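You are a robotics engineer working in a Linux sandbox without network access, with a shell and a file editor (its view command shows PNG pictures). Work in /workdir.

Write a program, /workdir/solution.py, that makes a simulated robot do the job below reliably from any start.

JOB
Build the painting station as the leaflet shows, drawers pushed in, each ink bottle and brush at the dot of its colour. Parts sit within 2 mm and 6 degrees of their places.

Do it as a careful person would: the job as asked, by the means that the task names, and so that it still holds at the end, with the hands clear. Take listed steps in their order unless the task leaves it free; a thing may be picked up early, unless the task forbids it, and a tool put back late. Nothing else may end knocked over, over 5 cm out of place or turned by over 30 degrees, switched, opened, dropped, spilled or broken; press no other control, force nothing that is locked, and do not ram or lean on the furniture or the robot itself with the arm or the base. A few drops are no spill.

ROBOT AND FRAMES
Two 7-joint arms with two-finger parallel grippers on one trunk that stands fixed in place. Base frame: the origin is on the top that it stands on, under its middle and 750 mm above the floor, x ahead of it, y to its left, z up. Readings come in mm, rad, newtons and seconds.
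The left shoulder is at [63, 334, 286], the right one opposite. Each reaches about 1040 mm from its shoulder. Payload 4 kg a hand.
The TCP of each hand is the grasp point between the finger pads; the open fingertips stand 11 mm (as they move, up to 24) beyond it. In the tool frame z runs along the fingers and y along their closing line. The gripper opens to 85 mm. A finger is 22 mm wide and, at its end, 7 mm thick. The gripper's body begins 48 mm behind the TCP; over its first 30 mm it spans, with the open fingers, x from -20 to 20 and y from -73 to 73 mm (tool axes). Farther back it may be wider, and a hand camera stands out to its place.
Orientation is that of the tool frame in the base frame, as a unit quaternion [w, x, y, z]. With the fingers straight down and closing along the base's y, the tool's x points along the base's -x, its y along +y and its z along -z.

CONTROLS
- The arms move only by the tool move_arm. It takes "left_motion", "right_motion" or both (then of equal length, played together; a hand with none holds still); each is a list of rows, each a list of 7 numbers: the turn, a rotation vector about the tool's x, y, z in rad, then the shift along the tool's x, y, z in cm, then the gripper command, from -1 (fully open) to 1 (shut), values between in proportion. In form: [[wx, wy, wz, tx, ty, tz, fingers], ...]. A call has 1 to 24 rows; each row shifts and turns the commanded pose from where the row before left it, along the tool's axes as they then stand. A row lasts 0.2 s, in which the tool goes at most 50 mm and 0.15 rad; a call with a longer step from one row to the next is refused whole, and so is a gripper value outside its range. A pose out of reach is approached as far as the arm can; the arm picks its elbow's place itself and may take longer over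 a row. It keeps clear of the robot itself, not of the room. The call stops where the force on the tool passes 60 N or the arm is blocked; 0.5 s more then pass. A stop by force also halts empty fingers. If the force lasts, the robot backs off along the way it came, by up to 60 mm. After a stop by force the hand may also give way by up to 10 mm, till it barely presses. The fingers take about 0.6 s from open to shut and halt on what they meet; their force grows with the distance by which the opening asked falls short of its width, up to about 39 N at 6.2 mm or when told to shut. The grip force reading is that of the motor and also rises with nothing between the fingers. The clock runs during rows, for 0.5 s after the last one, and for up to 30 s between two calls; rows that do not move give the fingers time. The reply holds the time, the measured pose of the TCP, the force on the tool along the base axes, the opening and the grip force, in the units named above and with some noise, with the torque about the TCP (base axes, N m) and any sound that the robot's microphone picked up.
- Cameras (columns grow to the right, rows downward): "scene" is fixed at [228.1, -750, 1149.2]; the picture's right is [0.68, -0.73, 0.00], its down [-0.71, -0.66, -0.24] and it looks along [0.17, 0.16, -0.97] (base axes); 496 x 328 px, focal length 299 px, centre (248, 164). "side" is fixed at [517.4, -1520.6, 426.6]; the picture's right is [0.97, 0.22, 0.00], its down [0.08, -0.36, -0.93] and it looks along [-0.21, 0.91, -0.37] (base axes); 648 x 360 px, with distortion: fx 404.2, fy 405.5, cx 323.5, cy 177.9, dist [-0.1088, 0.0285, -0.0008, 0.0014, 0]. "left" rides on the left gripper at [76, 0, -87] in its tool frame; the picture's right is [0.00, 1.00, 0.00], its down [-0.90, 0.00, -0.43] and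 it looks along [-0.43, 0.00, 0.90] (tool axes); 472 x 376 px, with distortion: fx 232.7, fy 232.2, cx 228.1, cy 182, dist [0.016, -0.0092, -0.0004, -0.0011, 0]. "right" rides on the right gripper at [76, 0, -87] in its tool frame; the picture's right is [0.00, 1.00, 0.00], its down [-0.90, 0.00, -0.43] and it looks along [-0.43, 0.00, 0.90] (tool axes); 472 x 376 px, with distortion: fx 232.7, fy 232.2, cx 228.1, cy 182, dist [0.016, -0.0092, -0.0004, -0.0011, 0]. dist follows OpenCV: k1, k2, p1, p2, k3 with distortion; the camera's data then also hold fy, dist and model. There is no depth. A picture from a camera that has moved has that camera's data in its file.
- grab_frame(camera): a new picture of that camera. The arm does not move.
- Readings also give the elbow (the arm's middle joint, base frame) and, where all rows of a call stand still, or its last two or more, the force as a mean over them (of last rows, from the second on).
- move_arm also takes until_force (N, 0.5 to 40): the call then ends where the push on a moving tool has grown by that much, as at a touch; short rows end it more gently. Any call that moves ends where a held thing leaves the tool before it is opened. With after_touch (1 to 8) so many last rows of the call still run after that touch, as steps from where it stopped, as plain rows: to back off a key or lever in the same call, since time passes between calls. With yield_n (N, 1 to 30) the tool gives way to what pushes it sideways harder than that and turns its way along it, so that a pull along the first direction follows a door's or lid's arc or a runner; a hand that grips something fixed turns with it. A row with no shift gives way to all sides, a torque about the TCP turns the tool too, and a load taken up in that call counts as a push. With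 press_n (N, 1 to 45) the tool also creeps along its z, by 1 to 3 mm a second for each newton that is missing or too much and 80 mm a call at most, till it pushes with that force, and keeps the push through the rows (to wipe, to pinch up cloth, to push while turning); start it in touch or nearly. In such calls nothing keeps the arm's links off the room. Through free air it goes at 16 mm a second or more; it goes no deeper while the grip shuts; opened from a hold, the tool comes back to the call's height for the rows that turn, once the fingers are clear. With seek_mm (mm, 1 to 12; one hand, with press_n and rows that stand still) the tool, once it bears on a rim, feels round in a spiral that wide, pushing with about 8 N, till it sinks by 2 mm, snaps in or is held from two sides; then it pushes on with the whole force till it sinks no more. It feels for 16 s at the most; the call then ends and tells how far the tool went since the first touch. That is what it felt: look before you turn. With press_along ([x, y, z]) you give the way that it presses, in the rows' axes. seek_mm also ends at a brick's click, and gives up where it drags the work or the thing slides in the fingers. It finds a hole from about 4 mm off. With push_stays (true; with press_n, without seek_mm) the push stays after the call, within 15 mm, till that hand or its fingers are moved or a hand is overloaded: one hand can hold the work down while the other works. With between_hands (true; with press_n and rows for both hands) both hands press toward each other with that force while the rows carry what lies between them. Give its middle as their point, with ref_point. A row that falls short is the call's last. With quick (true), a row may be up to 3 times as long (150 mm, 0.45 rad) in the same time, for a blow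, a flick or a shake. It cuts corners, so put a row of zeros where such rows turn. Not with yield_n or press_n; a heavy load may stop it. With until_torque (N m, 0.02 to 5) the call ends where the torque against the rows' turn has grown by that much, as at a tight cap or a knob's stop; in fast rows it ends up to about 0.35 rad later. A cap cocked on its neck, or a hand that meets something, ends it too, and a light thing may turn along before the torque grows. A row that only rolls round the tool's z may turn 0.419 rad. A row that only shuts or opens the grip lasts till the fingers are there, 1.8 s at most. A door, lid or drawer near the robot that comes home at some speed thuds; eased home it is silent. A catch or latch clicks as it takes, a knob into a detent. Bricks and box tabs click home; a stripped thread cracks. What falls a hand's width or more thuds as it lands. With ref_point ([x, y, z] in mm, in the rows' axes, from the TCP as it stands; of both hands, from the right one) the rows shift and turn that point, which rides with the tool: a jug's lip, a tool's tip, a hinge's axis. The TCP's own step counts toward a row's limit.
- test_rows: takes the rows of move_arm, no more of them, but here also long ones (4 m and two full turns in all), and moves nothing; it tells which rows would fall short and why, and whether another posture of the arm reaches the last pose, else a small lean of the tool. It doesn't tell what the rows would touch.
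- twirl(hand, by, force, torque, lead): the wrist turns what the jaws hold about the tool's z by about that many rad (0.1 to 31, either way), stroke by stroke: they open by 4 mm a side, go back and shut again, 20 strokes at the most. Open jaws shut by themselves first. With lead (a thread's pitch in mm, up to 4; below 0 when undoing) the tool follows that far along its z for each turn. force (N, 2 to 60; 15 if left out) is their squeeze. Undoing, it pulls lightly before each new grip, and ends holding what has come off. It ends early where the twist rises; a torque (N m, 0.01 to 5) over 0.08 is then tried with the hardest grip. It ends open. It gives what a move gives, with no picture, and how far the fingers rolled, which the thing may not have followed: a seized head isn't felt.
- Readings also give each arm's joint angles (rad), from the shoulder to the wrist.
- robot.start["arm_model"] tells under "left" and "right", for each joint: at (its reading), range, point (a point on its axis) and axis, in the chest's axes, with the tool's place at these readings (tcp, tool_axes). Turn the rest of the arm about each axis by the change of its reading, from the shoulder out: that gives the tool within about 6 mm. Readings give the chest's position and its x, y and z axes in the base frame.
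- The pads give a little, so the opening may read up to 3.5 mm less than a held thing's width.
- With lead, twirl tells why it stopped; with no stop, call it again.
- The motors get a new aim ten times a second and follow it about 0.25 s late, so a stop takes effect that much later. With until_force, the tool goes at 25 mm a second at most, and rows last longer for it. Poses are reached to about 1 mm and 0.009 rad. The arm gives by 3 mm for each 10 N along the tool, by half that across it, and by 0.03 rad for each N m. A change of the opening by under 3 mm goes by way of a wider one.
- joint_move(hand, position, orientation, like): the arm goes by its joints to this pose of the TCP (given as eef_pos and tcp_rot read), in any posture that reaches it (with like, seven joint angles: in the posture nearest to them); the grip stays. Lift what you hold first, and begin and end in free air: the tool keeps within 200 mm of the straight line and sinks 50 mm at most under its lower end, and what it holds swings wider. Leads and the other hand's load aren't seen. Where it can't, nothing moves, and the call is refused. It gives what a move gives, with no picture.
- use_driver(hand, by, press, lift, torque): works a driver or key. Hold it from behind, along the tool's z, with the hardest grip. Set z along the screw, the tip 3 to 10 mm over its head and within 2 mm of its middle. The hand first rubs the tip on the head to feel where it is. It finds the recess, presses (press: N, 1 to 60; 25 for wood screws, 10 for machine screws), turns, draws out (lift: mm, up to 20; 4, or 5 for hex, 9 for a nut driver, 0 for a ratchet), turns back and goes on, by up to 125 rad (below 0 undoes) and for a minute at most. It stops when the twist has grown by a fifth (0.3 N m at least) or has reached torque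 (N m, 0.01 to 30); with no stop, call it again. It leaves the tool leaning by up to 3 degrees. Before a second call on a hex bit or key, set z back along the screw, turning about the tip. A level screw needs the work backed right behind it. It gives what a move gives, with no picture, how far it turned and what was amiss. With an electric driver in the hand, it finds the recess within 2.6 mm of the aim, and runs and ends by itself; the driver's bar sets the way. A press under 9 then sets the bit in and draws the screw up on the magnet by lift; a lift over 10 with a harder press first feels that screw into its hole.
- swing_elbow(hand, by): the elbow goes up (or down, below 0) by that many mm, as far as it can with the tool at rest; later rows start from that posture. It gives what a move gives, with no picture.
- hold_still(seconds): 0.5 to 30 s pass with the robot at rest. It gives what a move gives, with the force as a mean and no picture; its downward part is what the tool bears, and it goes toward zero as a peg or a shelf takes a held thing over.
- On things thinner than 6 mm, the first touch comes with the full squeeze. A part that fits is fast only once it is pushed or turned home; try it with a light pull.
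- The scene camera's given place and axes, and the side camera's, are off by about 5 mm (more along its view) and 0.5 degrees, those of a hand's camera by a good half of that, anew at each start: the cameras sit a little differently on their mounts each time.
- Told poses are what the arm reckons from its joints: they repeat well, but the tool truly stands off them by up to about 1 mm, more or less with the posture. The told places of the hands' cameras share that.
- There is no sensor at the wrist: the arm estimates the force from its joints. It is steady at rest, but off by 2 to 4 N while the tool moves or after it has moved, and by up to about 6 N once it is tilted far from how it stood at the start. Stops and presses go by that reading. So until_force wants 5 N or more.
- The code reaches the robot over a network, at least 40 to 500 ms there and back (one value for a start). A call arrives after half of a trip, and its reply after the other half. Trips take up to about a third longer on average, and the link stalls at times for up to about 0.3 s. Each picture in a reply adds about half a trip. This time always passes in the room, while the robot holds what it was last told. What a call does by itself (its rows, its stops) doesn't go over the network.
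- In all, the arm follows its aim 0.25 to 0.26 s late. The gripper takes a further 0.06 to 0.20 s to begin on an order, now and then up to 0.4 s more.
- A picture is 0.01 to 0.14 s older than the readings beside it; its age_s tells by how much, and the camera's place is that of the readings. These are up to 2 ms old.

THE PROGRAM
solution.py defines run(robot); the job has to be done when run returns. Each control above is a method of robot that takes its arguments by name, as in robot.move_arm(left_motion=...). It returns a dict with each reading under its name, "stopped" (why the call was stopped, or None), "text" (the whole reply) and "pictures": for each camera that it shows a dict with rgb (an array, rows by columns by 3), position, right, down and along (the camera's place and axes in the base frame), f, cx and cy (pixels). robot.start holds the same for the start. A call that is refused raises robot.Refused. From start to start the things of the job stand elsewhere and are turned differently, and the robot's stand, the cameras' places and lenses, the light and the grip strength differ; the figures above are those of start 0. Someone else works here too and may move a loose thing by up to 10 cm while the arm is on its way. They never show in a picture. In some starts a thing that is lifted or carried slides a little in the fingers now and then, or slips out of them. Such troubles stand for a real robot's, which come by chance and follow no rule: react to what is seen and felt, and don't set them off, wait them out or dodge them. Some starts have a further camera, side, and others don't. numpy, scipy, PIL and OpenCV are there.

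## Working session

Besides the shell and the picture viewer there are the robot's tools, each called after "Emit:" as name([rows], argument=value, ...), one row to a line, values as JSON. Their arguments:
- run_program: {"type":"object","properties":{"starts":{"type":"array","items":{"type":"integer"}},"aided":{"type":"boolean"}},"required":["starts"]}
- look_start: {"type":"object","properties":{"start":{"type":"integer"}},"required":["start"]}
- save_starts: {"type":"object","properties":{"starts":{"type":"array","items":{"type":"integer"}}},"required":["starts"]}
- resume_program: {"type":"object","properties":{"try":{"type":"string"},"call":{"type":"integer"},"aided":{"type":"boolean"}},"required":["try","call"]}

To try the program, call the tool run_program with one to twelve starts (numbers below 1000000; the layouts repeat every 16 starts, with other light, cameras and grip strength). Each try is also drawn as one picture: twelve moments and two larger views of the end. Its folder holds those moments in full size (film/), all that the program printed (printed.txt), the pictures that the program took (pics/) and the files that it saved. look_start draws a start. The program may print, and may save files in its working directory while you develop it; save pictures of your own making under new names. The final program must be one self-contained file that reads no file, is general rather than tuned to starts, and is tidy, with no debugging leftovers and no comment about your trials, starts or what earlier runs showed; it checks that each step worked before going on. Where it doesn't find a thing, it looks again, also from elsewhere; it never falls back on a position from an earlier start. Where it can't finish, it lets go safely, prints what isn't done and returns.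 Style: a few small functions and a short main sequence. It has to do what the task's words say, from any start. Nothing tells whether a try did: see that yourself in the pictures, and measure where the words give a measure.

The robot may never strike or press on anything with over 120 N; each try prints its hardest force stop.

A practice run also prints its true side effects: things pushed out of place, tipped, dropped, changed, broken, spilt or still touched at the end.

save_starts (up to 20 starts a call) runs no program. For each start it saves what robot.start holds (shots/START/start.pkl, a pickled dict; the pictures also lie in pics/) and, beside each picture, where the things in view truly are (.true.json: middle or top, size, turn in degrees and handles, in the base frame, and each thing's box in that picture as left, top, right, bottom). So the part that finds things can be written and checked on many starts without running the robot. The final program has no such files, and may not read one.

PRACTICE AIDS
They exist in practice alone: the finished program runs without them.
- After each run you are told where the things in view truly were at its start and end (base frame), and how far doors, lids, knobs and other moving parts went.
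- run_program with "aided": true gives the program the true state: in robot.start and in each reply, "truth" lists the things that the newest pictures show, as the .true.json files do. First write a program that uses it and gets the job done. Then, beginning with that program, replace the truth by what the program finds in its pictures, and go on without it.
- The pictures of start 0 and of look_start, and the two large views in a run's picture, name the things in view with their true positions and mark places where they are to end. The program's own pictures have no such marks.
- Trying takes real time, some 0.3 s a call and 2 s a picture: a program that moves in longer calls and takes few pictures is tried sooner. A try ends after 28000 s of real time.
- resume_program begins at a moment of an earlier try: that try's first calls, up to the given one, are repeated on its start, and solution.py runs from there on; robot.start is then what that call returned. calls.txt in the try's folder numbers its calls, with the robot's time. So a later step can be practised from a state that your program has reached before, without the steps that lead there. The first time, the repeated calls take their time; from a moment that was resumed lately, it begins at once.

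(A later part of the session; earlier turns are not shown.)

```bash
cd /workdir && cat src/g_*.py
```

```text
# ---------------------------------------------------------------- the work

WORK_AREA = (100, 620), (-1170, -130)
SURVEY = [(x, y) for x, ys in ((270, (-960, -720, -500, -280)), (430, (-280, -500, -720, -960))) for y in ys]
ON_TABLE, ON_STATION = (TABLE, MAT + 2), (MAT + 16, MAT + 59)
DRAWER_SET_DOWN, DRAWER_LET_GO = 61, (34, 41, 48)
CLEAR = 230
# How far a gripped part may well be off: across the pads, between them and upward, then about these axes.
RESTING, SLIDING, SLIPPED = (.4, 1.5, .1, .3, .2, 2), (.2, .3, 2, .3, 2, .2), (3, .3, 10, .3, 15, .3)


class Bench:
    """What is known of the things on the table, and how the hand looks for them."""

    def __init__(self, robot):
        self.arm, self.parts, self.base = Arm(robot), leaflet(), Thing('base', BASE)
        self.things = [self.base, Thing('rack', RACK), Thing('block', BLOCK),
                       *sorted(self.parts, key=lambda part: part.shape in (DRAWER, POST))]
        self.mat = self.held = self.hold = self.held_width = None

    def place_of(self, thing):
        if thing is self.held:
            return self.arm.tool @ self.hold
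        return self.base.at @ thing.goal if thing.fitted else thing.at

    def others(self, *but):
        """The shapes and poses of all things found so far, but for these."""
        return [(thing.shape, self.place_of(thing)) for thing in self.things if thing not in but and thing.at is not None]

    def loose(self):
        return [thing for thing in self.things[1:] if not thing.fitted and thing is not self.held]

    def obstacles(self, *but):
        fixed = [(COLUMN, pose((*self.arm.shoulder[:2], 0)))]
        if self.mat:
            corners = carry(self.mat[1], self.mat[0].corners)
            fixed += [self.mat, (STAND, pose((np.sort(corners[:, 0])[:4].mean(), corners[:, 1].mean(), 0)))]
        return fixed + self.others(self.held, *but)

    def hover(self, target):
        """Brings the hand over the target pose, high enough to clear everything on the way."""
        arm, heights = self.arm, Heights(self.obstacles(), 10)
        load = hand_skin(round(arm.width if self.held else arm.opening))
        if self.held:
            load = np.vstack([load, carry(self.hold, self.held.shape.points)])
        path = arm.arc(target)
        floor = 80 if norm(target[:2, 3] - arm.tool[:2, 3]) > 70 else 0
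        level = max(at[2, 3] + 15 - heights.gap(at, load, floor) for at in path)
        arm.go(*(raised(at, max(0, level - at[2, 3])) for at in path))
        arm.unwind()

    def look_at(self, place, distance=235):
        """A view from above, the hand leaning as much as its reach demands."""
        x, y = np.subtract(place[:2], self.arm.shoulder[:2])
        leans = (pose((*place[:2], MAT), unit(np.array([y, -x, 0])) * lean) for lean in range(-20, 45, 5))
        self.hover(min((at @ spin(180) @ DOWN @ pose(-UP * distance) for at in leans),
                       key=lambda tool: self.arm.strain(tool) + angle(tool[:3, 2], -UP) / 25))
        return self.arm.look()

    def charts(self, near):
        """Charts from fresh views: first of the stretch around a place, then of the whole table."""
        x, y = np.clip(near[:2], (270, -1000), (450, -280))
        self.arm.opening = self.arm.opening if self.held else 85
        yield Chart([self.look_at((x, y + side)) for side in (-70, 70)], WORK_AREA[0], (y - 240, y + 240))
        yield Chart([self.look_at(place) for place in SURVEY], *WORK_AREA)

    def update(self, chart, heights=ON_TABLE):
        """Checks the loose things that the chart's views show, and looks for those that are not where they were."""
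        for thing in self.loose():
            if thing.at is not None and in_view(thing.shape, thing.at, chart.views, self.others(thing)):
                at, value = locate(thing.shape, thing.at, chart.views, self.others(thing), self.mat)
                thing.at = at if value > .55 else None
        for thing in self.loose():
            if thing.at is None:
                thing.at = chart.find(thing.shape, self.others(thing), self.mat, heights)

    def survey(self):
        """Finds the base, measures the camera's mount over it, and finds everything else."""
        arm = self.arm
        arm.go(raised(arm.tool, max(0, 350 - arm.tool[2, 3])))
        for _ in range(3):
            views = [self.look_at(place) for place in SURVEY]
            arm.camera.mat = mat_colour(views)
            chart = Chart(views, *WORK_AREA)
            self.mat = chart.find_mat()
            self.base.at = chart.find_base(self.mat)
            if self.calibrate():
                chart = Chart(views, *WORK_AREA)
                self.mat = chart.find_mat()
                return self.update(chart)
        raise Trouble('the base was not found')

    def calibrate(self):
        x, y = self.base.at[:2, 3] - self.arm.shoulder[:2]
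        views = []
        for roll in (135, 45, -45, -135):
            self.hover(pose((*self.base.at[:2, 3], 140)) @ spin(np.degrees(np.arctan2(y, x)) + 180 + roll) @ DOWN)
            views.append(self.arm.look())
        flat = tip_over(self.base.at[:3, 2], UP) @ self.base.at
        flat[:3, 3] = *self.base.at[:2, 3], MAT
        self.base.at = calibrate(self.arm.camera, views, flat)
        return min(agreement(BASE, self.base.at, [view]) for view in views) > .7

    def search(self, thing, near):
        for chart, heights in ((chart, z) for chart in self.charts(near) for z in (ON_TABLE, ON_STATION)):
            self.update(chart, heights)
            if thing.at is not None:
                return
        raise Trouble(f'the {thing.name} was not found')

    def search_base(self):
        """Finds the base again, with what has been built on it."""
        before = self.base.at
        for chart in self.charts(before[:3, 3]):
            for self.base.at in (before, chart.find_base(self.mat)):
                self.base.at, value = locate(BASE, self.base.at, chart.views, self.others(self.base), self.mat, 6, 5)
                if value > .6:
                    return
        self.base.at = before

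    def measure_hold(self, view, spread):
        """Measures how the part lies in the fingers; gives how well the view bears that out."""
        if abs(self.arm.width - self.held_width) > 3.5:
            raise Trouble('it is not in the fingers')
        value, self.hold = self.fit_hold(view, spread, 6)
        return value

    def fit_hold(self, view, spread, reach, down=0, swing=0):
        """A part slides down between the pads or pivots there."""
        shape, others, tool = self.held.shape, self.others(self.held), view.tool
        across = spin(np.degrees(np.arctan2(-tool[0, 1], tool[1, 1])))
        pivot = pose(carry(tool, UP * (fingertip(self.held_width) - 8))) @ across
        at = fit(shape, tool @ self.hold, [view], spread, others, reach, pivot, (0, 0, -down, 0, swing, 0))
        return agreement(shape, at, [view], others), inv(tool) @ at

    def track_hold(self, view):
        """Measures the hold of a part that hangs free, however far it has slid."""
        value = self.measure_hold(view, SLIDING)
        best = value + .12, self.hold
        for swings in (range(-24, 25, 8), (*range(-96, -24, 8), *range(32, 97, 8))):
            if best[0] < .74:
                tries = [self.fit_hold(view, SLIPPED, 8, down, swing) for down in (-6, 0, 6, 12) for swing in swings]
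                best = max([best, *tries], key=lambda pair: pair[0])
        self.hold = best[1]

    def measure_goal(self, part, view):
        """The part's goal, measured against the base or, for a bottle, the deck."""
        others = self.others(self.base)
        fits = [fit(BASE, self.base.at, [view], (off, off, .3, .15, .15, off / 2), others, 2.5 * off) for off in (2, 5, 8)]
        values = [agreement(BASE, at, [view], others) + bonus for at, bonus in zip(fits, (0, -.15, -.15))]
        at = fits[np.argmax(values)]
        if max(values) < .45:
            self.search_base()
            raise Trouble('the base was not where it had been')
        self.base.at = at
        if 'bottle' not in part.name:
            return at @ part.goal
        deck = next(thing for thing in self.parts if thing.shape is DECK)
        at = fit(DECK, self.place_of(deck), [view], (1, 1, .3, .15, .15, .7), self.others(deck), 4)
        return at @ inv(deck.goal) @ part.goal

    def sits(self, part, view):
        """Whether the view shows the part at its goal; notes where it is seen."""
        goal, others = self.measure_goal(part, view), self.others(part)
        part.at = fit(part.shape, goal, [view], (1, 1, .3, .7, .7, 1), others, 3)
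        off = carry(inv(goal) @ part.at, part.shape.middle) - part.shape.middle
        return norm(off) < 2.5 and agreement(part.shape, part.at, [view], others) > .4


class Builder(Bench):
    """Takes parts and fits them."""

    def goals(self, part):
        """Where the part may be let go; for a drawer also where it slides in from."""
        goal = self.base.at @ part.goal
        if part.shape is not DRAWER:
            return [[goal]]
        planner = Planner(self.arm, part, self.obstacles(part))
        ends = [DRAWER_LET_GO[0], *(end for end in DRAWER_LET_GO[1:] if planner.push(goal, end + 1))]
        return [[goal @ pose((0, -out, 0)) for out in (end, DRAWER_SET_DOWN)] for end in ends]

    def plan(self, part, detour=False):
        """The part's next move; it has no target if there is none."""
        goals, planner = self.goals(part), Planner(self.arm, part, self.obstacles(part))
        if self.held:
            return planner.move([Move(0, self.arm.tool, self.hold, self.held_width)], goals, detour)
        moves = (planner.move(planner.grasps(part.at, OPEN_TO_TAKE * share), goals) for share in (1, .5, .25))
        return next((move for move in moves if move.target is not None), Move())

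    def next_to_take(self, part):
        """The part itself or else a loose one that stands where it has to go, or that hems it in."""
        places, margins = self.goals(part)[0], [6]
        if part.at is not None and self.plan(part).target is None:
            places, margins = [*places, part.at], [6, 16, 30, 50]
        for margin, other in itertools.product(margins, self.loose()):
            if other.grips and other is not part and other.at is not None:
                heights = Heights([(other.shape, other.at)], margin)
                if min(heights.gap(at, part.shape.points) for at in places) < -2:
                    return other
        return part

    def sight(self, part):
        """Looks closely at a part, if possible from where it is to be taken; gives the move for it."""
        for _ in range(4):
            if part.at is None:
                self.search(part, self.arm.tool[:3, 3])
            move = self.plan(part)
            if move.target is None:
                view = self.look_at(part.at[:3, 3])
            else:
                self.arm.opening = min(move.opening + 15, 85)
                self.hover(move.tool @ pose(-UP * 70))
                view = self.arm.look()
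            at, value = relocate(part.shape, part.at, [view], self.others(part), self.mat, 4, 6)
            if value > .55:
                part.at = at
                return self.plan(part)
            self.search(part, part.at[:3, 3])
        raise Trouble('it does not show clearly')

    def take(self, part):
        """Grips a part and lifts it clear."""
        arm, move = self.arm, self.sight(part)
        if move.target is None:
            raise Trouble('no grip reaches it')
        arm.opening = move.opening
        self.hover(raised(move.tool, 40))
        if not arm.follow([move.tool], .14, until_force=10):
            raise Trouble('the fingers met something beside it')
        arm.set_fingers(0)
        view = arm.look()
        self.held, self.hold, self.held_width = part, inv(arm.tool) @ move.tool @ move.hold, move.width
        self.measure_hold(view, RESTING)
        arm.go(raised(arm.tool, 45), pace=.4)

    def tool_for(self, at):
        return at @ inv(self.hold)

    def let_go(self):
        self.held.at, self.held = self.place_of(self.held), None
        self.arm.set_fingers(self.arm.width + OPEN_TO_LEAVE)
        self.arm.go(raised(self.arm.tool, 50), pace=.5)

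    def lower_to(self, at):
        """Brings the held part to a pose and measures its hold there; gives the view."""
        before = self.hold
        self.arm.go(self.tool_for(at), pace=.7)
        view = self.arm.look()
        self.track_hold(view)
        if rows_between(before, self.hold) > .6:
            raise Trouble('it has shifted in the fingers')
        return view

    def set_down(self, at):
        self.hover(self.tool_for(raised(at, 20)))
        self.lower_to(raised(at, 20))
        self.arm.follow([self.tool_for(raised(at, z)) for z in (8, -3)], .1, until_force=6)
        self.let_go()

    def put_away(self):
        """Sets the held part down on the mat, on one of its sides or else as it hangs."""
        planner, grasp = Planner(self.arm, self.held, self.obstacles()), Move(0, self.arm.tool, self.hold, self.held_width)
        hanging = planner.rests([pose(turn=turn_of(self.place_of(self.held)))])
        for rests in (planner.rests(self.held.rests), hanging, [raised(at, 15) for at in hanging]):
            target = cheapest(planner.best([grasp], rest) for rest in rests).target
            if target is not None:
                return self.set_down(target)
        raise Trouble('there is no way to set it down')

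    def line_up(self, part, offset, heights):
        """Lowers the held part in stages toward its goal, so offset, measuring both at each; gives that target."""
        target = self.base.at @ part.goal @ offset
        self.hover(self.tool_for(raised(target, heights[0])))
        for height in heights:
            target = self.measure_goal(part, self.lower_to(raised(target, height))) @ offset
        return target

    def is_home(self, target):
        off = inv(target) @ self.place_of(self.held)
        return off[2, 3] < 2.5 and angle(off[:3, 2], UP) < 6

    def insert(self, part, turn):
        """Puts the held part into its holes and presses it home."""
        arm, target = self.arm, self.line_up(part, turn, [part.sink + 35, part.sink + 7])
        entry = self.tool_for(raised(target, part.sink + 2))
        arm.follow([entry, entry, self.tool_for(raised(target, -3))], .14, until_force=8)
        if not self.is_home(target) and 'brush' not in part.name:
            arm.feel_in()
        self.measure_hold(arm.look(), SLIDING)
        if not self.is_home(target):
            raise Trouble('it did not go in')
        self.let_go()

    def slide_in(self, drawer, out):
        """Sets the drawer down before its bay and slides it in as far as the fingers allow."""
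        arm = self.arm
        start = self.line_up(drawer, pose((0, -DRAWER_SET_DOWN, 0)), [55, 8])
        end = start @ pose((0, DRAWER_SET_DOWN - out, 0))
        if not arm.follow([self.tool_for(raised(at, .5)) for at in (start, start, end)], .14, until_force=10):
            arm.go(self.tool_for(raised(start, 1)), pace=.2)
            raise Trouble('it did not go in')
        self.let_go()

    def in_bay(self, drawer):
        if drawer is self.held or drawer.at is None:
            return False
        off = inv(self.base.at @ drawer.goal) @ drawer.at
        return norm(off[[0, 2], 3]) < 4 and -52 < off[1, 3] < 4 and norm(turn_of(off)) < 10

    def push_home(self, drawer):
        """Pushes the drawer's knob with the side of the shut fingers."""
        arm, goal = self.arm, self.base.at @ drawer.goal
        push = Planner(arm, drawer, self.obstacles(drawer)).push(goal, max(-(inv(goal) @ drawer.at)[1, 3], 15))
        if push is None:
            raise Trouble('its knob is out of reach')
        start, end = push
        arm.opening = 0
        self.hover(raised(start, 40))
        arm.follow([start, start, end], .14, until_force=10)
        back = pose(-8 * goal[:3, 1]) @ arm.tool
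        arm.opening = 20
        arm.go(back, raised(back, 50), pace=.5)

    def confirm(self, part, view):
        """Notes whether the part sits at its goal; in doubt it is looked for and looked at again."""
        part.fitted = self.sits(part, view)
        if not part.fitted:
            self.search(part, part.at[:3, 3])
            part.fitted = self.sits(part, self.look_at((self.base.at @ part.goal)[:3, 3]))

    def advance(self, part, detour):
        """Makes the part's next move: onto the station, or to the mat for another grip."""
        if part.shape is DRAWER and self.in_bay(part):
            self.push_home(part)
            return self.confirm(part, self.arm.look())
        if not self.held:
            self.take(self.next_to_take(part))
        target = self.plan(part, detour).target if self.held is part else None
        if target is None:
            return self.put_away()
        offset = inv(self.base.at @ part.goal) @ target
        if abs(offset[0, 3]) + abs(offset[2, 3]) > .01:
            self.set_down(target)
        elif part.shape is DRAWER:
            self.slide_in(part, -offset[1, 3])
        else:
            self.insert(part, offset)
            self.confirm(part, self.arm.look())

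    def recover(self):
        """Gets the hand into free air after a step has failed."""
        arm = self.arm
        arm.follow([arm.tool] * 3)
        if self.held and abs(arm.width - self.held_width) > 3.5:
            self.held.at = self.held = None
        if not self.held:
            arm.opening = min(max(arm.opening, arm.width + OPEN_TO_LEAVE), 85)
        arm.follow([arm.tool, arm.tool, raised(arm.tool, np.clip(CLEAR - arm.tool[2, 3], 0, 30))], .3)

    def fit_part(self, part):
        failures = 0
        for _ in range(16):
            if part.fitted:
                return
            try:
                self.advance(part, detour=failures >= 3)
                failures = 0
            except Trouble as trouble:
                print(f'{part.name}: {trouble}')
                failures += 1
                self.recover()
        if not part.fitted:
            raise Trouble(f'the {part.name} could not be fitted')

    def inspect(self):
        """Checks that the things standing loose in the station are still in their places."""
        view = self.look_at(self.base.at[:3, 3])
        for part in self.parts:
            if part.shape.round and part.shape is not POST:
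                self.confirm(part, view)

    def withdraw(self):
        """Leaves the hand empty and well above the table."""
        for _ in range(3):
            with contextlib.suppress(Trouble):
                self.recover()
                if self.held:
                    self.put_away()
                return self.arm.go(raised(self.arm.tool, max(0, CLEAR - self.arm.tool[2, 3])))


def run(robot):
    make_room(robot)
    builder = Builder(robot)
    try:
        builder.survey()
        for _ in range(3):
            for part in builder.parts:
                builder.fit_part(part)
            builder.inspect()
            if all(part.fitted for part in builder.parts):
                return
    except Trouble as trouble:
        print(f'Stopped: {trouble}.')
    builder.withdraw()
    print('Not done:', ', '.join(part.name for part in builder.parts if not part.fitted) or 'the last check')
```

```bash
cd /workdir && cat src/e_*.py src/f_*.py
```

```text
# ---------------------------------------------------------------- the arm

UPPER_ARM, FOREARM, HAND = 420.8, 314.3, 309
DOWN = pose(turn=(0, 180, 0))
EASY_RANGE = np.array([(-130, 70), (-12, 120), (-90, 90), (20, 143), (-110, 110), (10, 112), (-160, 160)])


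def rows_between(a, b):
    """How many rows a brisk move from one pose to the other takes."""
    step = inv(a) @ b
    return max(norm(step[:3, 3]) / 36, norm(carry(step, -UP * HAND) + UP * HAND) / 36, norm(turn_of(step)) / 8)


def straight(a, b, pace=1):
    """The poses, one for each row, along the line from a to b."""
    step, count = inv(a) @ b, int(rows_between(a, b) / pace) + 1
    return [a @ pose(step[:3, 3] * k / count, turn_of(step) * k / count) for k in range(1, count + 1)]


def tool_in(reply, hand):
    w, *xyz = reply[hand + '_tcp_rot']
    return pose(reply[hand + '_eef_pos'], Rotation.from_quat([*xyz, w]).as_rotvec(degrees=True))


class Arm:
    """The right arm with its gripper and camera."""

    def __init__(self, robot):
        self.robot, self.opening = robot, 85
        self.note(robot.start)
        swivel, pivot = robot.start['arm_model']['right']['point'][:2]
        self.shoulder = np.add(robot.start['chest position'], (*swivel[:2], pivot[2]))
        self.camera = Camera(self.tool, robot.start['pictures']['right'])

    def note(self, reply):
        self.tool, self.width = tool_in(reply, 'right'), reply['right_width']
        self.angles, self.stopped = np.degrees(reply['right_joint angles']), reply['stopped']

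    def joints(self, tool):
        """The joint angles that reach a pose with the elbow straight up."""
        x, y, z = wrist = carry(tool, -UP * HAND) - self.shoulder
        elbow = np.arccos(np.clip((wrist @ wrist - UPPER_ARM ** 2 - FOREARM ** 2) / (2 * UPPER_ARM * FOREARM), -1, 1))
        lift = np.arctan2(np.hypot(x, y), z) - np.arctan2(FOREARM * np.sin(elbow), UPPER_ARM + FOREARM * np.cos(elbow))
        swing, lift, elbow = np.degrees([np.arctan2(y, x), lift, elbow])
        hand = tilt(-lift - elbow) @ spin(-swing) @ tool
        roll, twist = np.degrees([np.arctan2(hand[1, 2], hand[0, 2]), np.arctan2(-hand[2, 1], hand[2, 0])])
        return np.array([swing, lift, 0, elbow, -roll, angle(hand[:3, 2], UP), -twist])

    def tool_at(self, joints):
        swing, lift, _, elbow, roll, bend, twist = joints
        wrist = pose(self.shoulder) @ spin(swing) @ tilt(lift) @ pose(UP * UPPER_ARM) @ tilt(elbow) @ pose(UP * FOREARM)
        return wrist @ spin(-roll) @ tilt(bend) @ spin(180 - twist) @ pose(UP * HAND)

    def strain(self, tool):
        """How awkward a pose is: nothing if it is easy to reach, infinite if it is out of reach."""
        slack = np.abs(EASY_RANGE.T - self.joints(tool).clip(*EASY_RANGE.T)).min(0)
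        return np.sum(np.maximum(1 - slack / (20, 15, 20, 10, 20, 15, 20), 0) ** 2) if slack.all() else np.inf

    def arc(self, target):
        """Poses on the way to the target that turn all joints evenly, within their ranges."""
        first, last = self.joints(self.tool), self.joints(target)
        first[6] += 360 * round((self.angles[6] - first[6]) / 360)
        poses = [self.tool_at(joints) for joints in np.linspace(first, last, 9)]
        count = int(8.3 * max(map(rows_between, poses, poses[1:]))) + 2
        poses = [self.tool_at(joints) for joints in np.linspace(first, last, count)]
        return [raised(at, z - at[2, 3]) for at, z in zip(poses, np.linspace(self.tool[2, 3], target[2, 3], count))]

    def move(self, rows, **options):
        try:
            self.note(self.robot.move_arm(right_motion=[[*row, 1 - self.opening / 42.5] for row in rows], **options))
        except self.robot.Refused as refusal:
            raise Trouble(f'a move was refused ({refusal})') from refusal

    def follow(self, poses, pace=1, **options):
        """Moves from pose to pose in straight lines; tells whether it got through without a stop."""
        path = [self.tool]
        for target in poses:
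            path += straight(path[-1], target, pace)
        steps = [inv(a) @ b for a, b in zip(path, path[1:])]
        rows = [[*np.radians(turn_of(step)).tolist(), *(step[:3, 3] / 10).tolist()] for step in steps]
        for k in range(0, len(rows), 24):
            self.move(rows[k:k + 24], **options)
            if self.stopped:
                return False
        if rows_between(self.tool, path[-1]) > .12:
            self.note(self.robot.hold_still(seconds=.6))
        return True

    def go(self, *poses, pace=1):
        if not self.follow(poses, pace):
            raise Trouble(f'the arm was stopped ({self.stopped})')

    def feel_in(self):
        """Feels round on a rim until the held part sinks into its hole."""
        self.move([[0] * 6] * 2, press_n=9, seek_mm=3, press_along=(-self.tool[2, :3]).tolist())

    def set_fingers(self, opening):
        self.opening = float(min(opening, 85))
        self.go(self.tool, self.tool, self.tool)

    def unwind(self):
        """Brings the elbow back up if it has wandered to the side."""
        if abs(self.angles[2]) > 40:
            *xyz, w = Rotation.from_matrix(self.tool[:3, :3]).as_quat().tolist()
            with contextlib.suppress(self.robot.Refused):
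                self.note(self.robot.joint_move(hand='right', position=self.tool[:3, 3].tolist(), orientation=[w, *xyz],
                                                like=np.radians(self.joints(self.tool)).tolist()))

    def look(self):
        view = View(self.camera, self.robot.grab_frame(camera='right')['pictures']['right'], self.width)
        self.tool = view.tool
        return view


def make_room(robot):
    """Moves the left hand to its own side of the table."""
    shift = tool_in(robot.start, 'left')[:3, :3].T @ (0, 3.6, 0)
    robot.move_arm(left_motion=[[0, 0, 0, *shift.tolist(), -1]] * 7)


# ---------------------------------------------------------------- choosing grips and ways

def skin(solids, spacing):
    """Points spread over the faces of these solids."""
    points = []
    for solid in solids:
        for a, b, c in solid[ConvexHull(solid).simplices]:
            n = int(max(norm(b - a), norm(c - a), norm(c - b)) / spacing) + 1
            points += [a + (b - a) * i / n + (c - a) * j / n for i in range(n + 1) for j in range(n + 1 - i)]
    return np.array(points)[np.unique(np.round(np.array(points) / spacing * 2), axis=0, return_index=True)[1]]


@functools.cache
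def hand_skin(opening):
    return np.vstack([*fingers(opening), skin(fingers(opening), 4), skin(HAND_BODY, 8)])


@functools.cache
def knob_touches():
    """Poses of the tool, in a drawer's own axes, in which the side of the shut fingers touches its knob."""
    pads, tools = skin(fingers(0)[0:3:2], 1.5), []
    for turn, side, lean in itertools.product((90, -90, 0, 180), range(-30, 31, 10), range(-20, 21, 10)):
        hand = spin(turn) @ DOWN @ pose(turn=(side, lean, 0)) @ pose(UP * (7 - fingertip(0)))
        points = carry(hand, pads)
        tools.append(pose((0, -43 - points[np.hypot(points[:, 0], points[:, 2]) < 6, 1].max(), 15)) @ hand)
    return tools


class Heights:
    """How high things stand, seen from above and widened by a margin."""
    CELL, CORNER, SIZE = 2, np.array([-200, -1300]), np.array([500, 700])

    def __init__(self, things, margin):
        self.map = np.zeros(self.SIZE, np.float32)
        for solid in sorted((carry(at, s) for shape, at in things for s in shape.solids), key=lambda s: s[:, 2].max()):
            cv2.fillConvexPoly(self.map, cv2.convexHull(self.cells(solid)[:, ::-1].copy()), solid[:, 2].max())
        self.map = cv2.dilate(self.map, cv2.getStructuringElement(cv2.MORPH_ELLIPSE, (margin + 1,) * 2))

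    def cells(self, points):
        return np.round((points[:, :2] - self.CORNER) / self.CELL).clip(0, self.SIZE - 1).astype(np.int32)

    def gap(self, at, points, floor=0):
        """How far these points, carried to the pose, could sink before they touch."""
        points = carry(at, points)
        return (points[:, 2] - np.maximum(self.map[tuple(self.cells(points).T)], floor)).min()


# A move: its cost, the tool's pose at the grasp, the part's pose in the tool, its width, the opening for it, its target.
Move = collections.namedtuple('Move', 'cost tool hold width opening target', defaults=(np.inf, *[None] * 5))


def cheapest(moves):
    return min([Move(), *moves], key=lambda move: move.cost)


def hangs_down(tool):
    """Whether the fingers point downward and close about level."""
    return tool[2, 2] < -.42 and abs(tool[2, 1]) < .52


class Planner:
    """Weighs the ways to take a part and to set it down among the other things."""

    def __init__(self, arm, part, others):
        self.arm, self.part = arm, part
        self.tight, self.wide = Heights(others, 2), Heights(others, 8)

    def cost(self, tool, *openings):
        """How awkward it is to come down to this pose with the fingers so far open."""
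        strain = self.arm.strain(tool) + self.arm.strain(raised(tool, 100)) / 2 if hangs_down(tool) else np.inf
        if strain == np.inf or min(self.tight.gap(tool, hand_skin(opening)) for opening in openings) < .5:
            return np.inf
        crowded = self.wide.gap(tool, hand_skin(max(openings))) < 0
        return strain + crowded + (angle(tool[:3, 2], -UP) / 25) ** 2

    def grasp(self, at, own, play, width, depth, aim, lean):
        """The grasp of the part at this pose, as deep as the ground allows."""
        tool = at @ aim @ tilt(lean) @ pose(UP * (depth - fingertip(width)))
        if not hangs_down(tool):
            return Move()
        pads = np.vstack(fingers(width)[0:3:2])
        tool = raised(tool, max(0, 1.8 - self.tight.gap(tool, pads)))
        bite = (at @ aim)[2, 3] - carry(tool, pads)[:, 2].min()
        if bite < 1 or own.gap(tool, hand_skin(width + play)) < 0:
            return Move()
        detour = abs(self.arm.joints(tool)[6] - self.arm.angles[6]) / 300
        off_centre = norm(aim[:2, 3]) / 25 + abs(tool[2, 1]) * 4
        cost = self.cost(tool, width, width + play) + detour + off_centre + 3 / bite
        return Move(cost, tool, inv(tool) @ at, width, min(width + play, 85))

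    def grasps(self, at, play=OPEN_TO_TAKE):
        """The best grasp for each way of holding the part that lies at this pose; the fingers pass it with that play."""
        own = Heights([(self.part.shape, raised(at, 4))], 2)
        if self.part.shape.round:
            at = at @ spin(np.degrees(np.arctan2(at[2, 1], at[2, 0])))
        found = [cheapest(self.grasp(at @ turn, own, play, *grip, lean) for turn in self.part.turns)
                 for grip in self.part.grips for lean in (-8, 8, *range(-180, 180, 15))]
        return [move for move in found if move.cost < np.inf]

    def best(self, grasps, target, *via):
        """The cheapest move from one of the grasps to the target."""
        moves = []
        for move, turn in itertools.product(grasps, self.part.turns):
            cost = max(self.cost(at @ turn @ inv(move.hold), move.width, move.width + OPEN_TO_LEAVE) for at in (target, *via))
            if cost < np.inf:
                cost += self.blindness(target @ turn, move.hold)
                moves.append(move._replace(cost=move.cost + cost, target=target @ turn))
        return cheapest(moves)

    def blindness(self, at, hold):
        """How badly the camera sees a part so held just above this pose: end on, or with its foot hidden."""
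        eye = carry(inv(hold), self.arm.camera.mount[:3, 3])
        hidden = self.tight.gap(raised(at, self.part.sink + 7), line((0, 0, 0), eye, 3)) < 0
        return max(0, 25 - angle(unit(eye), UP)) / 8 + 1.5 * hidden

    def rests(self, turns):
        """Poses in which the part, so turned, can rest on a free stretch of the mat, in easy reach."""
        shape = self.part.shape
        room = cv2.distanceTransform((np.abs(self.tight.map - MAT) < 1).astype(np.uint8), cv2.DIST_L2, 5) * Heights.CELL
        x, y = np.indices(room.shape) * Heights.CELL + Heights.CORNER[:, None, None]
        unease = np.abs(np.hypot(x - self.arm.shoulder[0], y - self.arm.shoulder[1]) - 450)
        best = np.argmax(np.minimum(room, shape.radius + 40) - unease / 10)
        return [pose((x.flat[best], y.flat[best], 0)) @ spin(yaw) @ rest_on(shape, turned, MAT) for turned in turns
                for yaw in range(0, 360, 360 if shape.round and abs(turned[2, 2]) > .9 else 45)]

    def to_goal(self, grasps, goals):
        """The cheapest move to one of the goals, earlier ones preferred."""
        moves = [self.best(grasps, *goal) for goal in goals]
        return cheapest(move._replace(cost=move.cost + .7 * k) for k, move in enumerate(moves))

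    def by_way_of(self, rests, grasps, goals):
        """The first move of the cheapest way to a goal on which the part is set down and gripped anew."""
        def step(hops, plans):
            return cheapest(hop._replace(cost=hop.cost + 3 + then.cost) for hop, then in zip(hops, plans))

        choices = [self.grasps(rest) for rest in rests]
        plans = [self.to_goal(choice, goals) for choice in choices]
        hops = [[self.best(choice, rest) for rest in rests] for choice in choices]
        for _ in range(2):
            plans = [cheapest([plan, step(row, plans)]) for plan, row in zip(plans, hops)]
        return step([self.best(grasps, rest) for rest in rests], plans)

    def move(self, grasps, goals, detour=False):
        """The part's next move: to one of its goals, or else to a handier rest on the way."""
        move = self.to_goal(grasps, goals)
        move = move._replace(cost=move.cost + 30 * detour)
        for turns, worth in ((self.part.rests[:2 if self.part.shape.round else 1], 7), (self.part.rests, 60)):
            if move.cost > worth:
                move = cheapest([move, self.by_way_of(self.rests(turns), grasps, goals)])
        return move

    def push(self, goal, out):
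        """The tool's first and last pose for pushing home a drawer that stands so far out, or None."""
        pushes = [(np.inf, None)]
        for hand in knob_touches():
            tools = [goal @ pose((0, y, 0)) @ hand for y in (-out - 6, .7)]
            detour = abs(self.arm.joints(tools[0])[6] - self.arm.angles[6]) / 300
            pushes.append((sum(self.cost(tool, 0) for tool in tools) + detour + 2 * abs(hand[1, 1]), tools))
        return min(pushes, key=lambda pair: pair[0])[1]
```

```bash
cd /workdir && cat src/c_*.py src/d_*.py
```

```text
# ---------------------------------------------------------------- measuring in pictures

def camera_pose(picture):
    axes = np.array([picture['right'], picture['down'], picture['along']], float).T
    return pose(picture['position'], Rotation.from_matrix(axes).as_rotvec(degrees=True))


class Camera:
    """Where the hand camera sits on the tool: as the robot tells it, and as measured."""

    def __init__(self, tool, picture):
        self.told = inv(tool) @ camera_pose(picture)
        self.mount = self.told
        self.mat = np.array([.08, .2, .12])

    @property
    def dark(self):
        """The brightness below which differences are mostly grain."""
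        return .06 * float(self.mat[1])


class View:
    """One picture of the hand camera, in linear light."""

    def __init__(self, camera, picture, opening):
        self.camera, self.picture = camera, picture
        self.tool = camera_pose(picture) @ inv(camera.told)
        self.image = (np.asarray(picture['rgb'], np.float32) / 255) ** 2.2
        self.free = np.zeros(self.image.shape[:2], np.float32)
        self.free[4:-4, 4:-4] = 1
        for solid in fingers(opening):
            corners = Shape([solid], spacing=6).points
            pixels = self.project(carry(self.tool, corners))
            cv2.fillConvexPoly(self.free, cv2.convexHull(pixels[pixels[:, 0] > -900].round().astype(np.int32)), 0)
        self.free = cv2.erode(self.free, np.ones((3, 3)))

    @property
    def eye(self):
        return self.tool @ self.camera.mount

    def project(self, points):
        """Pixels of these points; those far outside the field of view get -999."""
        lens = self.picture
        k1, k2, p1, p2, k3 = lens.get('dist', [0] * 5)
        local = carry(inv(self.eye), points)
        x, y = (local[..., k] / np.maximum(local[..., 2], 1) for k in (0, 1))
        r = x * x + y * y
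        bulge = 1 + r * (k1 + r * (k2 + r * k3))
        u = lens['f'] * (x * bulge + 2 * p1 * x * y + p2 * (r + 2 * x * x)) + lens['cx']
        v = lens.get('fy', lens['f']) * (y * bulge + 2 * p2 * x * y + p1 * (r + 2 * y * y)) + lens['cy']
        return np.where((r < 3.5)[..., None], np.stack([u, v], -1), -999)

    def shows(self, points, others):
        """Which points lie in the picture, covered neither by the fingers nor by one of the others."""
        shown = sample(self.free, self.project(points)) > .99
        for other, there in others:
            if shown.any():
                shown[shown] = ~other.hides(there, self.eye[:3, 3], points[shown])
        return shown


def sample(image, pixels):
    grid = np.asarray(pixels, np.float32)
    if grid.size == 0:
        return np.zeros(grid.shape[:-1] + image.shape[2:], np.float32)
    values = cv2.remap(image, grid.reshape(len(grid), -1, 2), None, cv2.INTER_LINEAR)
    return values.reshape(grid.shape[:-1] + image.shape[2:])


class Edges:
    """The edge points of a shape that a view shows, each paired with an edge in the picture."""

    def __init__(self, view, shape, at, others, reach):
        shown, rim = shape.outline(at, view.eye[:3, 3])
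        points = carry(at, shape.points[shown])
        keep = view.shows(points, others)
        shown, rim, points = shown[keep], rim[keep], points[keep]
        pixels = view.project(points)
        along = view.project(points + shape.tangents[shown] @ at[:3, :3].T) - pixels
        outward = view.project(points + (shape.left + shape.right)[shown] @ at[:3, :3].T) - pixels
        self.view, self.points = view, shape.points[shown]
        self.normals = unit(along)[:, ::-1] * (1, -1)
        self.outward = np.sign((outward * self.normals).sum(1)) * rim
        offsets, self.weights = self.search(pixels, unit(along), reach)
        self.found = pixels + self.normals * offsets[:, None]

    def search(self, pixels, along, reach):
        """For each pixel the offset to a near and clear change of colour across the edge, and its weight."""
        steps = np.arange(-reach - 1, reach + 1.1, .5)
        grid = pixels[:, None] + self.normals[:, None] * steps[:, None]
        profile = sum(sample(self.view.image, grid + along[:, None] * side) for side in (-1, 0, 1)) / 3
        change, dark = profile[:, 2:] - profile[:, :-2], self.view.camera.dark
        slope = norm(change / (profile.mean(1, keepdims=True) + dark), axis=2)
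        contrast = norm(change / (profile[:, 1:-1] + dark), axis=2)[:, 1:-1]
        before, here, after = slope[:, :-2], slope[:, 1:-1], slope[:, 2:]
        offsets = steps[2:-2] + .25 * (before - after) / np.minimum(before - 2 * here + after, -1e-9)
        weights = np.clip((contrast - .08) / .2, 0, 1) * (here >= before) * (here > after)
        best = (weights * np.minimum(contrast, .8) * np.exp(-2 * (steps[2:-2] / reach) ** 2)).argmax(1)
        rows = np.arange(len(best))
        return np.clip(offsets[rows, best], -reach, reach), weights[rows, best]

    def misses(self, at):
        return ((self.view.project(carry(at, self.points)) - self.found) * self.normals).sum(1)


def agreement(shape, at, views, others=(), slack=1):
    """The share of the shape's visible edges that the pictures confirm."""
    edges = [Edges(view, shape, at, others, 2) for view in views]
    hits = np.concatenate([np.sqrt(e.weights) * np.exp(-.5 * (e.misses(at) / slack) ** 2) for e in edges])
    return hits.sum() / (len(hits) + 6)


def adjust(pair_edges, misses, spread, reach, x=None):
    """Robust least squares for numbers x of the given spread, pairing the edges anew as they come closer."""
    spread = np.array(spread, float)
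    x = np.zeros(len(spread)) if x is None else x
    for size in np.maximum(reach * np.array([1, .7, .5, .3, .2, 0]), 2).round():
        edges = pair_edges(x, size)
        weights, miss = np.concatenate([e.weights for e in edges]), misses(x, edges)
        slopes = np.stack([(misses(x + nudge, edges) - miss) / .01 for nudge in np.eye(len(x)) * .01], 1)
        step = 0 * x
        for scale in np.array([.6, .4, .25, .25]) * size:
            trust = slopes.T * weights / (1 + ((miss + slopes @ step) / scale) ** 2) / (.3 * size) ** 2
            step = -np.linalg.solve(trust @ slopes + np.diag(spread ** -2), trust @ miss + x / spread ** 2)
        x = x + step
    return x


def fit(shape, start, views, spread, others=(), reach=6, pivot=None, guess=(0,) * 6):
    """Moves a shape onto its edges; `spread` is how far it may well be off, along and about the axes of `pivot`."""
    pivot = pose(carry(start, shape.middle)) if pivot is None else pivot

    def moved(x):
        return pivot @ pose(x[:3], x[3:6]) @ inv(pivot) @ start

    def misses(x, edges):
        return np.concatenate([e.misses(moved(x)) + e.outward * x[6] for e in edges])

    return moved(adjust(lambda x, size: [Edges(view, shape, moved(x), others, size) for view in views],
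                        misses, (*spread, .25), reach, np.array([*guess, 0.])))


def calibrate(camera, views, base):
    """Measures the camera's mount from views of the base that differ by a roll of the wrist."""
    def moved(x):
        camera.mount = camera.told @ pose(x[:3], x[3:6])
        return pose((*x[6:8], 0)) @ base @ pose(turn=x[8:])

    def misses(x, edges):
        at = moved(x)
        return np.concatenate([e.misses(at) for e in edges])

    return moved(adjust(lambda x, size: [Edges(view, BASE, moved(x), (), size) for view in views],
                        misses, (2, 2, 4, .2, .2, .2, 10, 10, .3, .3, 3), 14))


# ---------------------------------------------------------------- finding things

# The range of each colour in log(R/G), log(B/G) and log G, taken relative to the green mat.
COLOURS = {'mat': ((-.3, .3), (-.2, .2), (-2.5, 1)), 'grey': ((.85, 1.1), (.18, .6), (-2, 1.5)),
           'wood': ((.8, 1.45), (-.45, 0), (.2, 2.5)), 'walnut': ((1.4, 1.9), (-.65, 0), (-4.2, -.4)),
           'yellow': ((.8, 1.55), (-9, -1), (-.6, 2.5)), 'orange': ((1.95, 3), (-9, -.55), (-1.6, 1.5)),
           'purple': ((1.4, 2.1), (1.4, 2.6), (-4, 1)), 'teal': ((-9, -.4), (.3, .7), (-3, 2)),
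           'red': ((2.45, 9), (-.5, .45), (-5, -.3)), 'blue': ((-.7, 1), (1, 1.8), (-4, .5))}
TABLE, MAT = 0, 9


def mat_colour(views):
    pixels = np.concatenate([view.image[view.free > 0] for view in views])
    red, green, blue = pixels.T
    on_mat = (green > 1.5 * red) & (green > 1.2 * blue) & (green > .02)
    if on_mat.mean() < .02:
        raise Trouble('the mat is not in view')
    return np.median(pixels[on_mat], 0)


def likeness(view, pixels, colour):
    """From 0 to 1, how like the colour these pixel values are."""
    red, green, blue = np.moveaxis(np.log((pixels + 1e-3) / view.camera.mat), -1, 0)
    tints = zip((red - green, blue - green, green), COLOURS[colour], (.14, .14, .3))
    return np.exp(-.5 * sum(((tint - tint.clip(*span)) / scale) ** 2 for tint, span, scale in tints))


def colour_match(shape, at, views, others=()):
    """How well the shape's coloured spots show in the views."""
    spots, values = np.array([spot for _, spot in shape.colours]), collections.defaultdict(list)
    for view in views:
        facing = (spots[:, 2] < shape.corners[:, 2].max()) | (carry(inv(at), view.eye[:3, 3])[2] > spots[:, 2])
        pixels = sample(view.image, view.project(carry(at, spots)))
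        for k in np.flatnonzero(facing & view.shows(carry(at, spots), others)):
            colour = shape.colours[k][0]
            values[colour].append(likeness(view, pixels[k], colour))
    return sum(map(np.mean, values.values())) / (len(values) + .05)


def rest_on(shape, turned, height):
    """The pose in which a shape, so turned and with its middle over the origin, rests at this height."""
    return pose((*-carry(turned, shape.middle)[:2], height - carry(turned, shape.corners)[:, 2].min())) @ turned


def floors(place, things):
    """The heights at which something over this place may rest, among these things."""
    heights = [TABLE]
    for shape, at in things:
        outside = (np.abs(carry(inv(at), place)) - shape.corners.max(0))[:2].max()
        if shape.floor and outside < 8:
            heights = [at[2, 3] + shape.floor] + (heights if outside > -8 else [])
    return heights


def levelled(shape, at, things, lean=4, gap=5.5):
    """The pose set flat on each surface within that gap under the thing; none if it leans by more."""
    up = at[:3, np.abs(at[2, :3]).argmax()]
    up = up * np.sign(up[2])
    if shape.round and abs(at[2, 2]) < .7:
        up = unit(UP - at[:3, 2] * at[2, 2])
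    middle = pose(carry(at, shape.middle))
    flat = middle @ tip_over(up, UP) @ inv(middle) @ at
    foot = carry(flat, shape.corners)[:, 2].min()
    return [raised(flat, z - foot) for z in floors(middle[:3, 3], things) if abs(z - foot) < gap and angle(up, UP) < lean]


def score(shape, at, views, others):
    """From 0 to 1, how well the edges and colours in the views bear out this pose."""
    return agreement(shape, at, views, others) * min(1, .25 + 1.25 * colour_match(shape, at, views, others))


def locate(shape, guess, views, others, mat, off=3, reach=3):
    """The pose of a resting thing near the guess, flat if that explains the views as well, and its score."""
    views = [view for view in views if view.shows(carry(guess, shape.points[::8]), ()).any()]
    if not views:
        return guess, 0
    free = fit(shape, guess, views, (off, off, 3, 8, 8, 2 * off), others, 1.7 * reach)
    starts = [(at, wide * reach) for at in levelled(shape, guess, [mat, *others]) for wide in (1, 2)]
    starts += [(at, 3) for at in levelled(shape, free, [mat, *others])]
    flats = [fit(shape, at, views, (off, off, .4, .2, .2, 2 * off), others, size) for at, size in starts]
    best = max(((at, score(shape, at, views, others)) for at in flats), key=lambda pair: pair[1], default=(free, 0))
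    value = score(shape, free, views, others)
    return (free, value) if value > best[1] + (.05 if np.abs(free[2, :3]).max() < .9975 else .2) else best


def relocate(shape, guess, views, others, mat, off=3, reach=3):
    """Like locate, but tries shifted, leaning and reversed guesses too if the first result is doubtful."""
    at, value = locate(shape, guess, views, others, mat, off, reach)
    if value > .72:
        return at, value
    middle = pose(carry(guess, shape.middle))
    level = levelled(shape, guess, [mat, *others], 45, 20)[:1] or [guess]
    moves = [middle @ spin(way) @ move @ spin(-way) @ inv(middle)
             for way in range(0, 360, 60) for move in (pose((7, 0, 0)), pose((0, 0, 3), (0, 18, 0)))]
    guesses = [move @ level[0] for move in moves] + [at @ flip for flip in shape.flips]
    tries = [locate(shape, start, views, others, mat, off, reach) for start in guesses]
    return max([(at, value), *tries], key=lambda pair: pair[1])


def in_view(shape, at, views, others):
    return max(view.shows(carry(at, shape.points[::4]), others).mean() for view in views) > .5


def clashes(shape, at, others):
    """Whether the core of a shape at this pose would lie inside one of the others."""
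    core = carry(at, shape.middle + .35 * (shape.points[::4] - shape.middle))
    return any(other.holds(carry(inv(there), core), 1.5).mean() > .3 for other, there in others)


def remembered(method):
    """Makes a chart work out each result of this method only once."""
    def recall(chart, *key):
        if (method, key) not in chart.known:
            chart.known[method, key] = method(chart, *key)
        return chart.known[method, key]
    return recall


class Chart:
    """What several views show of a stretch of the table, mapped onto level planes."""
    CELL = 3

    def __init__(self, views, xs, ys):
        self.views = views
        self.grid = np.mgrid[xs[0]:xs[1]:self.CELL, ys[0]:ys[1]:self.CELL, 0:1.][..., 0].transpose(1, 2, 0)
        self.known = {}

    @remembered
    def tints(self, colour):
        """For each view, from 0 to 255, how like the colour its pixels are."""
        return [np.uint8(255.4 * likeness(view, cv2.GaussianBlur(view.image, (0, 0), .6), colour)) for view in self.views]

    def coloured(self, height, colour):
        pixels = [view.project(self.grid + UP * height) for view in self.views]
        return self.merged(pixels, map(sample, self.tints(colour), pixels)) / 255

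    def merged(self, pixels, maps):
        """The mean of the views' maps, each counted where its view shows the plane."""
        seen = [sample(view.free, there) for view, there in zip(self.views, pixels)]
        return sum(weight * values for weight, values in zip(seen, maps)) / (sum(seen) + .3)

    @remembered
    def spots(self, height, colour):
        """How far the colour stands out from its surroundings."""
        plane = self.coloured(height, colour)
        return plane - .9 * cv2.blur(plane, (21, 21))

    @remembered
    def edges(self, height):
        """Edge strength times the cosine and the sine of twice the edge's direction."""
        fine, maps = cv2.resize(self.grid, None, fx=2, fy=2) + UP * height, []
        for view in self.views:
            flat = np.log(sample(view.image, view.project(fine)) + view.camera.dark)
            dx, dy = (cv2.Sobel(flat, -1, *order, scale=.25) for order in ((0, 1), (1, 0)))
            field = np.stack([(dy * dy - dx * dx).sum(2), -2 * (dx * dy).sum(2)], -1)
            field /= (dx * dx + dy * dy).sum(2, keepdims=True) + .06
            maps.append(cv2.resize(cv2.GaussianBlur(field, (0, 0), .8), self.grid.shape[1::-1]).transpose(2, 0, 1))
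        return np.ascontiguousarray(self.merged([view.project(self.grid + UP * height) for view in self.views], maps))

    def find_mat(self):
        green = (self.coloured(MAT, 'mat') > .5).astype(np.uint8)
        green = cv2.morphologyEx(green, cv2.MORPH_OPEN, np.ones((5, 5)))
        middle, sides, yaw = cv2.minAreaRect(self.grid[green > 0, :2].astype(np.float32))
        return holder_shape(*np.add(sides, self.CELL), MAT, MAT), pose((*middle, 0)) @ spin(yaw)

    def add(self, total, values, point, weight):
        """Adds to each cell the value that lies at the offset `point` from it."""
        (i, j), (rows, columns) = np.round(point[:2] / self.CELL).astype(int), total.shape
        total[max(0, -i):rows - max(0, i), max(0, -j):columns - max(0, j)] += \
            np.float32(weight) * values[max(0, i):rows - max(0, -i), max(0, j):columns - max(0, -j)]

    @remembered
    def votes(self, shape, rest, height):
        """The poses in which the shape, resting so, best explains the edges and colours, with their votes."""
        at = rest_on(shape, shape.rests[rest], height)
        shown = shape.outline(at, UP * 900)[0]
        shown = shown[np.abs(shape.tangents[shown] @ at[2, :3]) < .2]
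        shown = shown[np.linspace(0, len(shown) - 1, min(len(shown), 48)).astype(int)]
        size = norm(carry(at, shape.corners)[:, :2], axis=1).max()
        share = min(.6, size / 50)
        yaws = np.linspace(0, 360, 1 if shape.round and rest == 0 else int(size * 1.3), endpoint=False)
        totals = np.zeros((len(yaws), *self.grid.shape[:2]), np.float32)
        for yaw, total in zip(yaws, totals):
            turned = spin(yaw) @ at
            for point, (x, y, _) in zip(carry(turned, shape.points[shown]), shape.tangents[shown] @ turned[:3, :3].T):
                for values, weight in zip(self.edges(3 * round(point[2] / 3)), (x * x - y * y, 2 * x * y)):
                    self.add(total, values, point, weight * share / len(shown))
            for colour, spot in shape.colours:
                point = carry(turned, spot)
                self.add(total, self.spots(3 * round(point[2] / 3), colour), point, (1 - share) / len(shape.colours))
        best = cv2.GaussianBlur(totals.max(0), (0, 0), .3 if share > .3 else 1.2)
        peaks = sorted(zip(*np.nonzero(best == cv2.dilate(best, np.ones((7, 7))))), key=lambda cell: -best[cell])
        return [(best[cell], pose(self.grid[cell]) @ spin(yaws[totals[:, cell[0], cell[1]].argmax()]) @ at)
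                for cell in peaks[:30]]

    def find_base(self, mat):
        """Roughly where the base is; each view is judged alone, as they need not agree before calibration."""
        guesses = [at @ spin(turn) for _, at in self.votes(BASE, 0, MAT)[:2] for turn in (0, 180)]
        fits = [[locate(BASE, at, [view], [], mat, 6, 5) for view in self.views] for at in guesses]
        return max(max(fits, key=lambda row: sum(value for _, value in row)), key=lambda pair: pair[1])[0]

    def find(self, shape, others, mat, heights):
        """The pose of a thing of this shape that is none of the others, or None."""
        def possible(at):
            middle, low = carry(at, shape.middle), carry(at, shape.corners)[:, 2].min() < MAT / 2
            beyond = (np.abs(carry(inv(mat[1]), middle)) - mat[0].corners.max(0))[:2].max()
            return ((beyond > -shape.radius / 2 if low else beyond < shape.radius / 4)
                    and middle[0] < carry(mat[1], mat[0].corners)[:, 0].max() + 22 and not clashes(shape, at, others))

        def value_of(found):
            return found[1] * possible(found[0])

        best = None, .5
        for rest in range(len(shape.rests)):
            votes = sorted((vote for z in heights for vote in self.votes(shape, rest, z)), key=lambda vote: -vote[0])
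            tries = []
            for guess in itertools.islice((at for _, at in votes if possible(at)), 6):
                tries.append((value_of(locate(shape, guess, self.views, others, mat)), guess))
                if tries[-1][0] > .85:
                    break
            if tries:
                found = relocate(shape, max(tries, key=lambda pair: pair[0])[1], self.views, others, mat)
                best = found if value_of(found) > best[1] + (0 if shape.round or rest == 0 else .15) else best
            if best[1] > .72:
                break
        return best[0]
```

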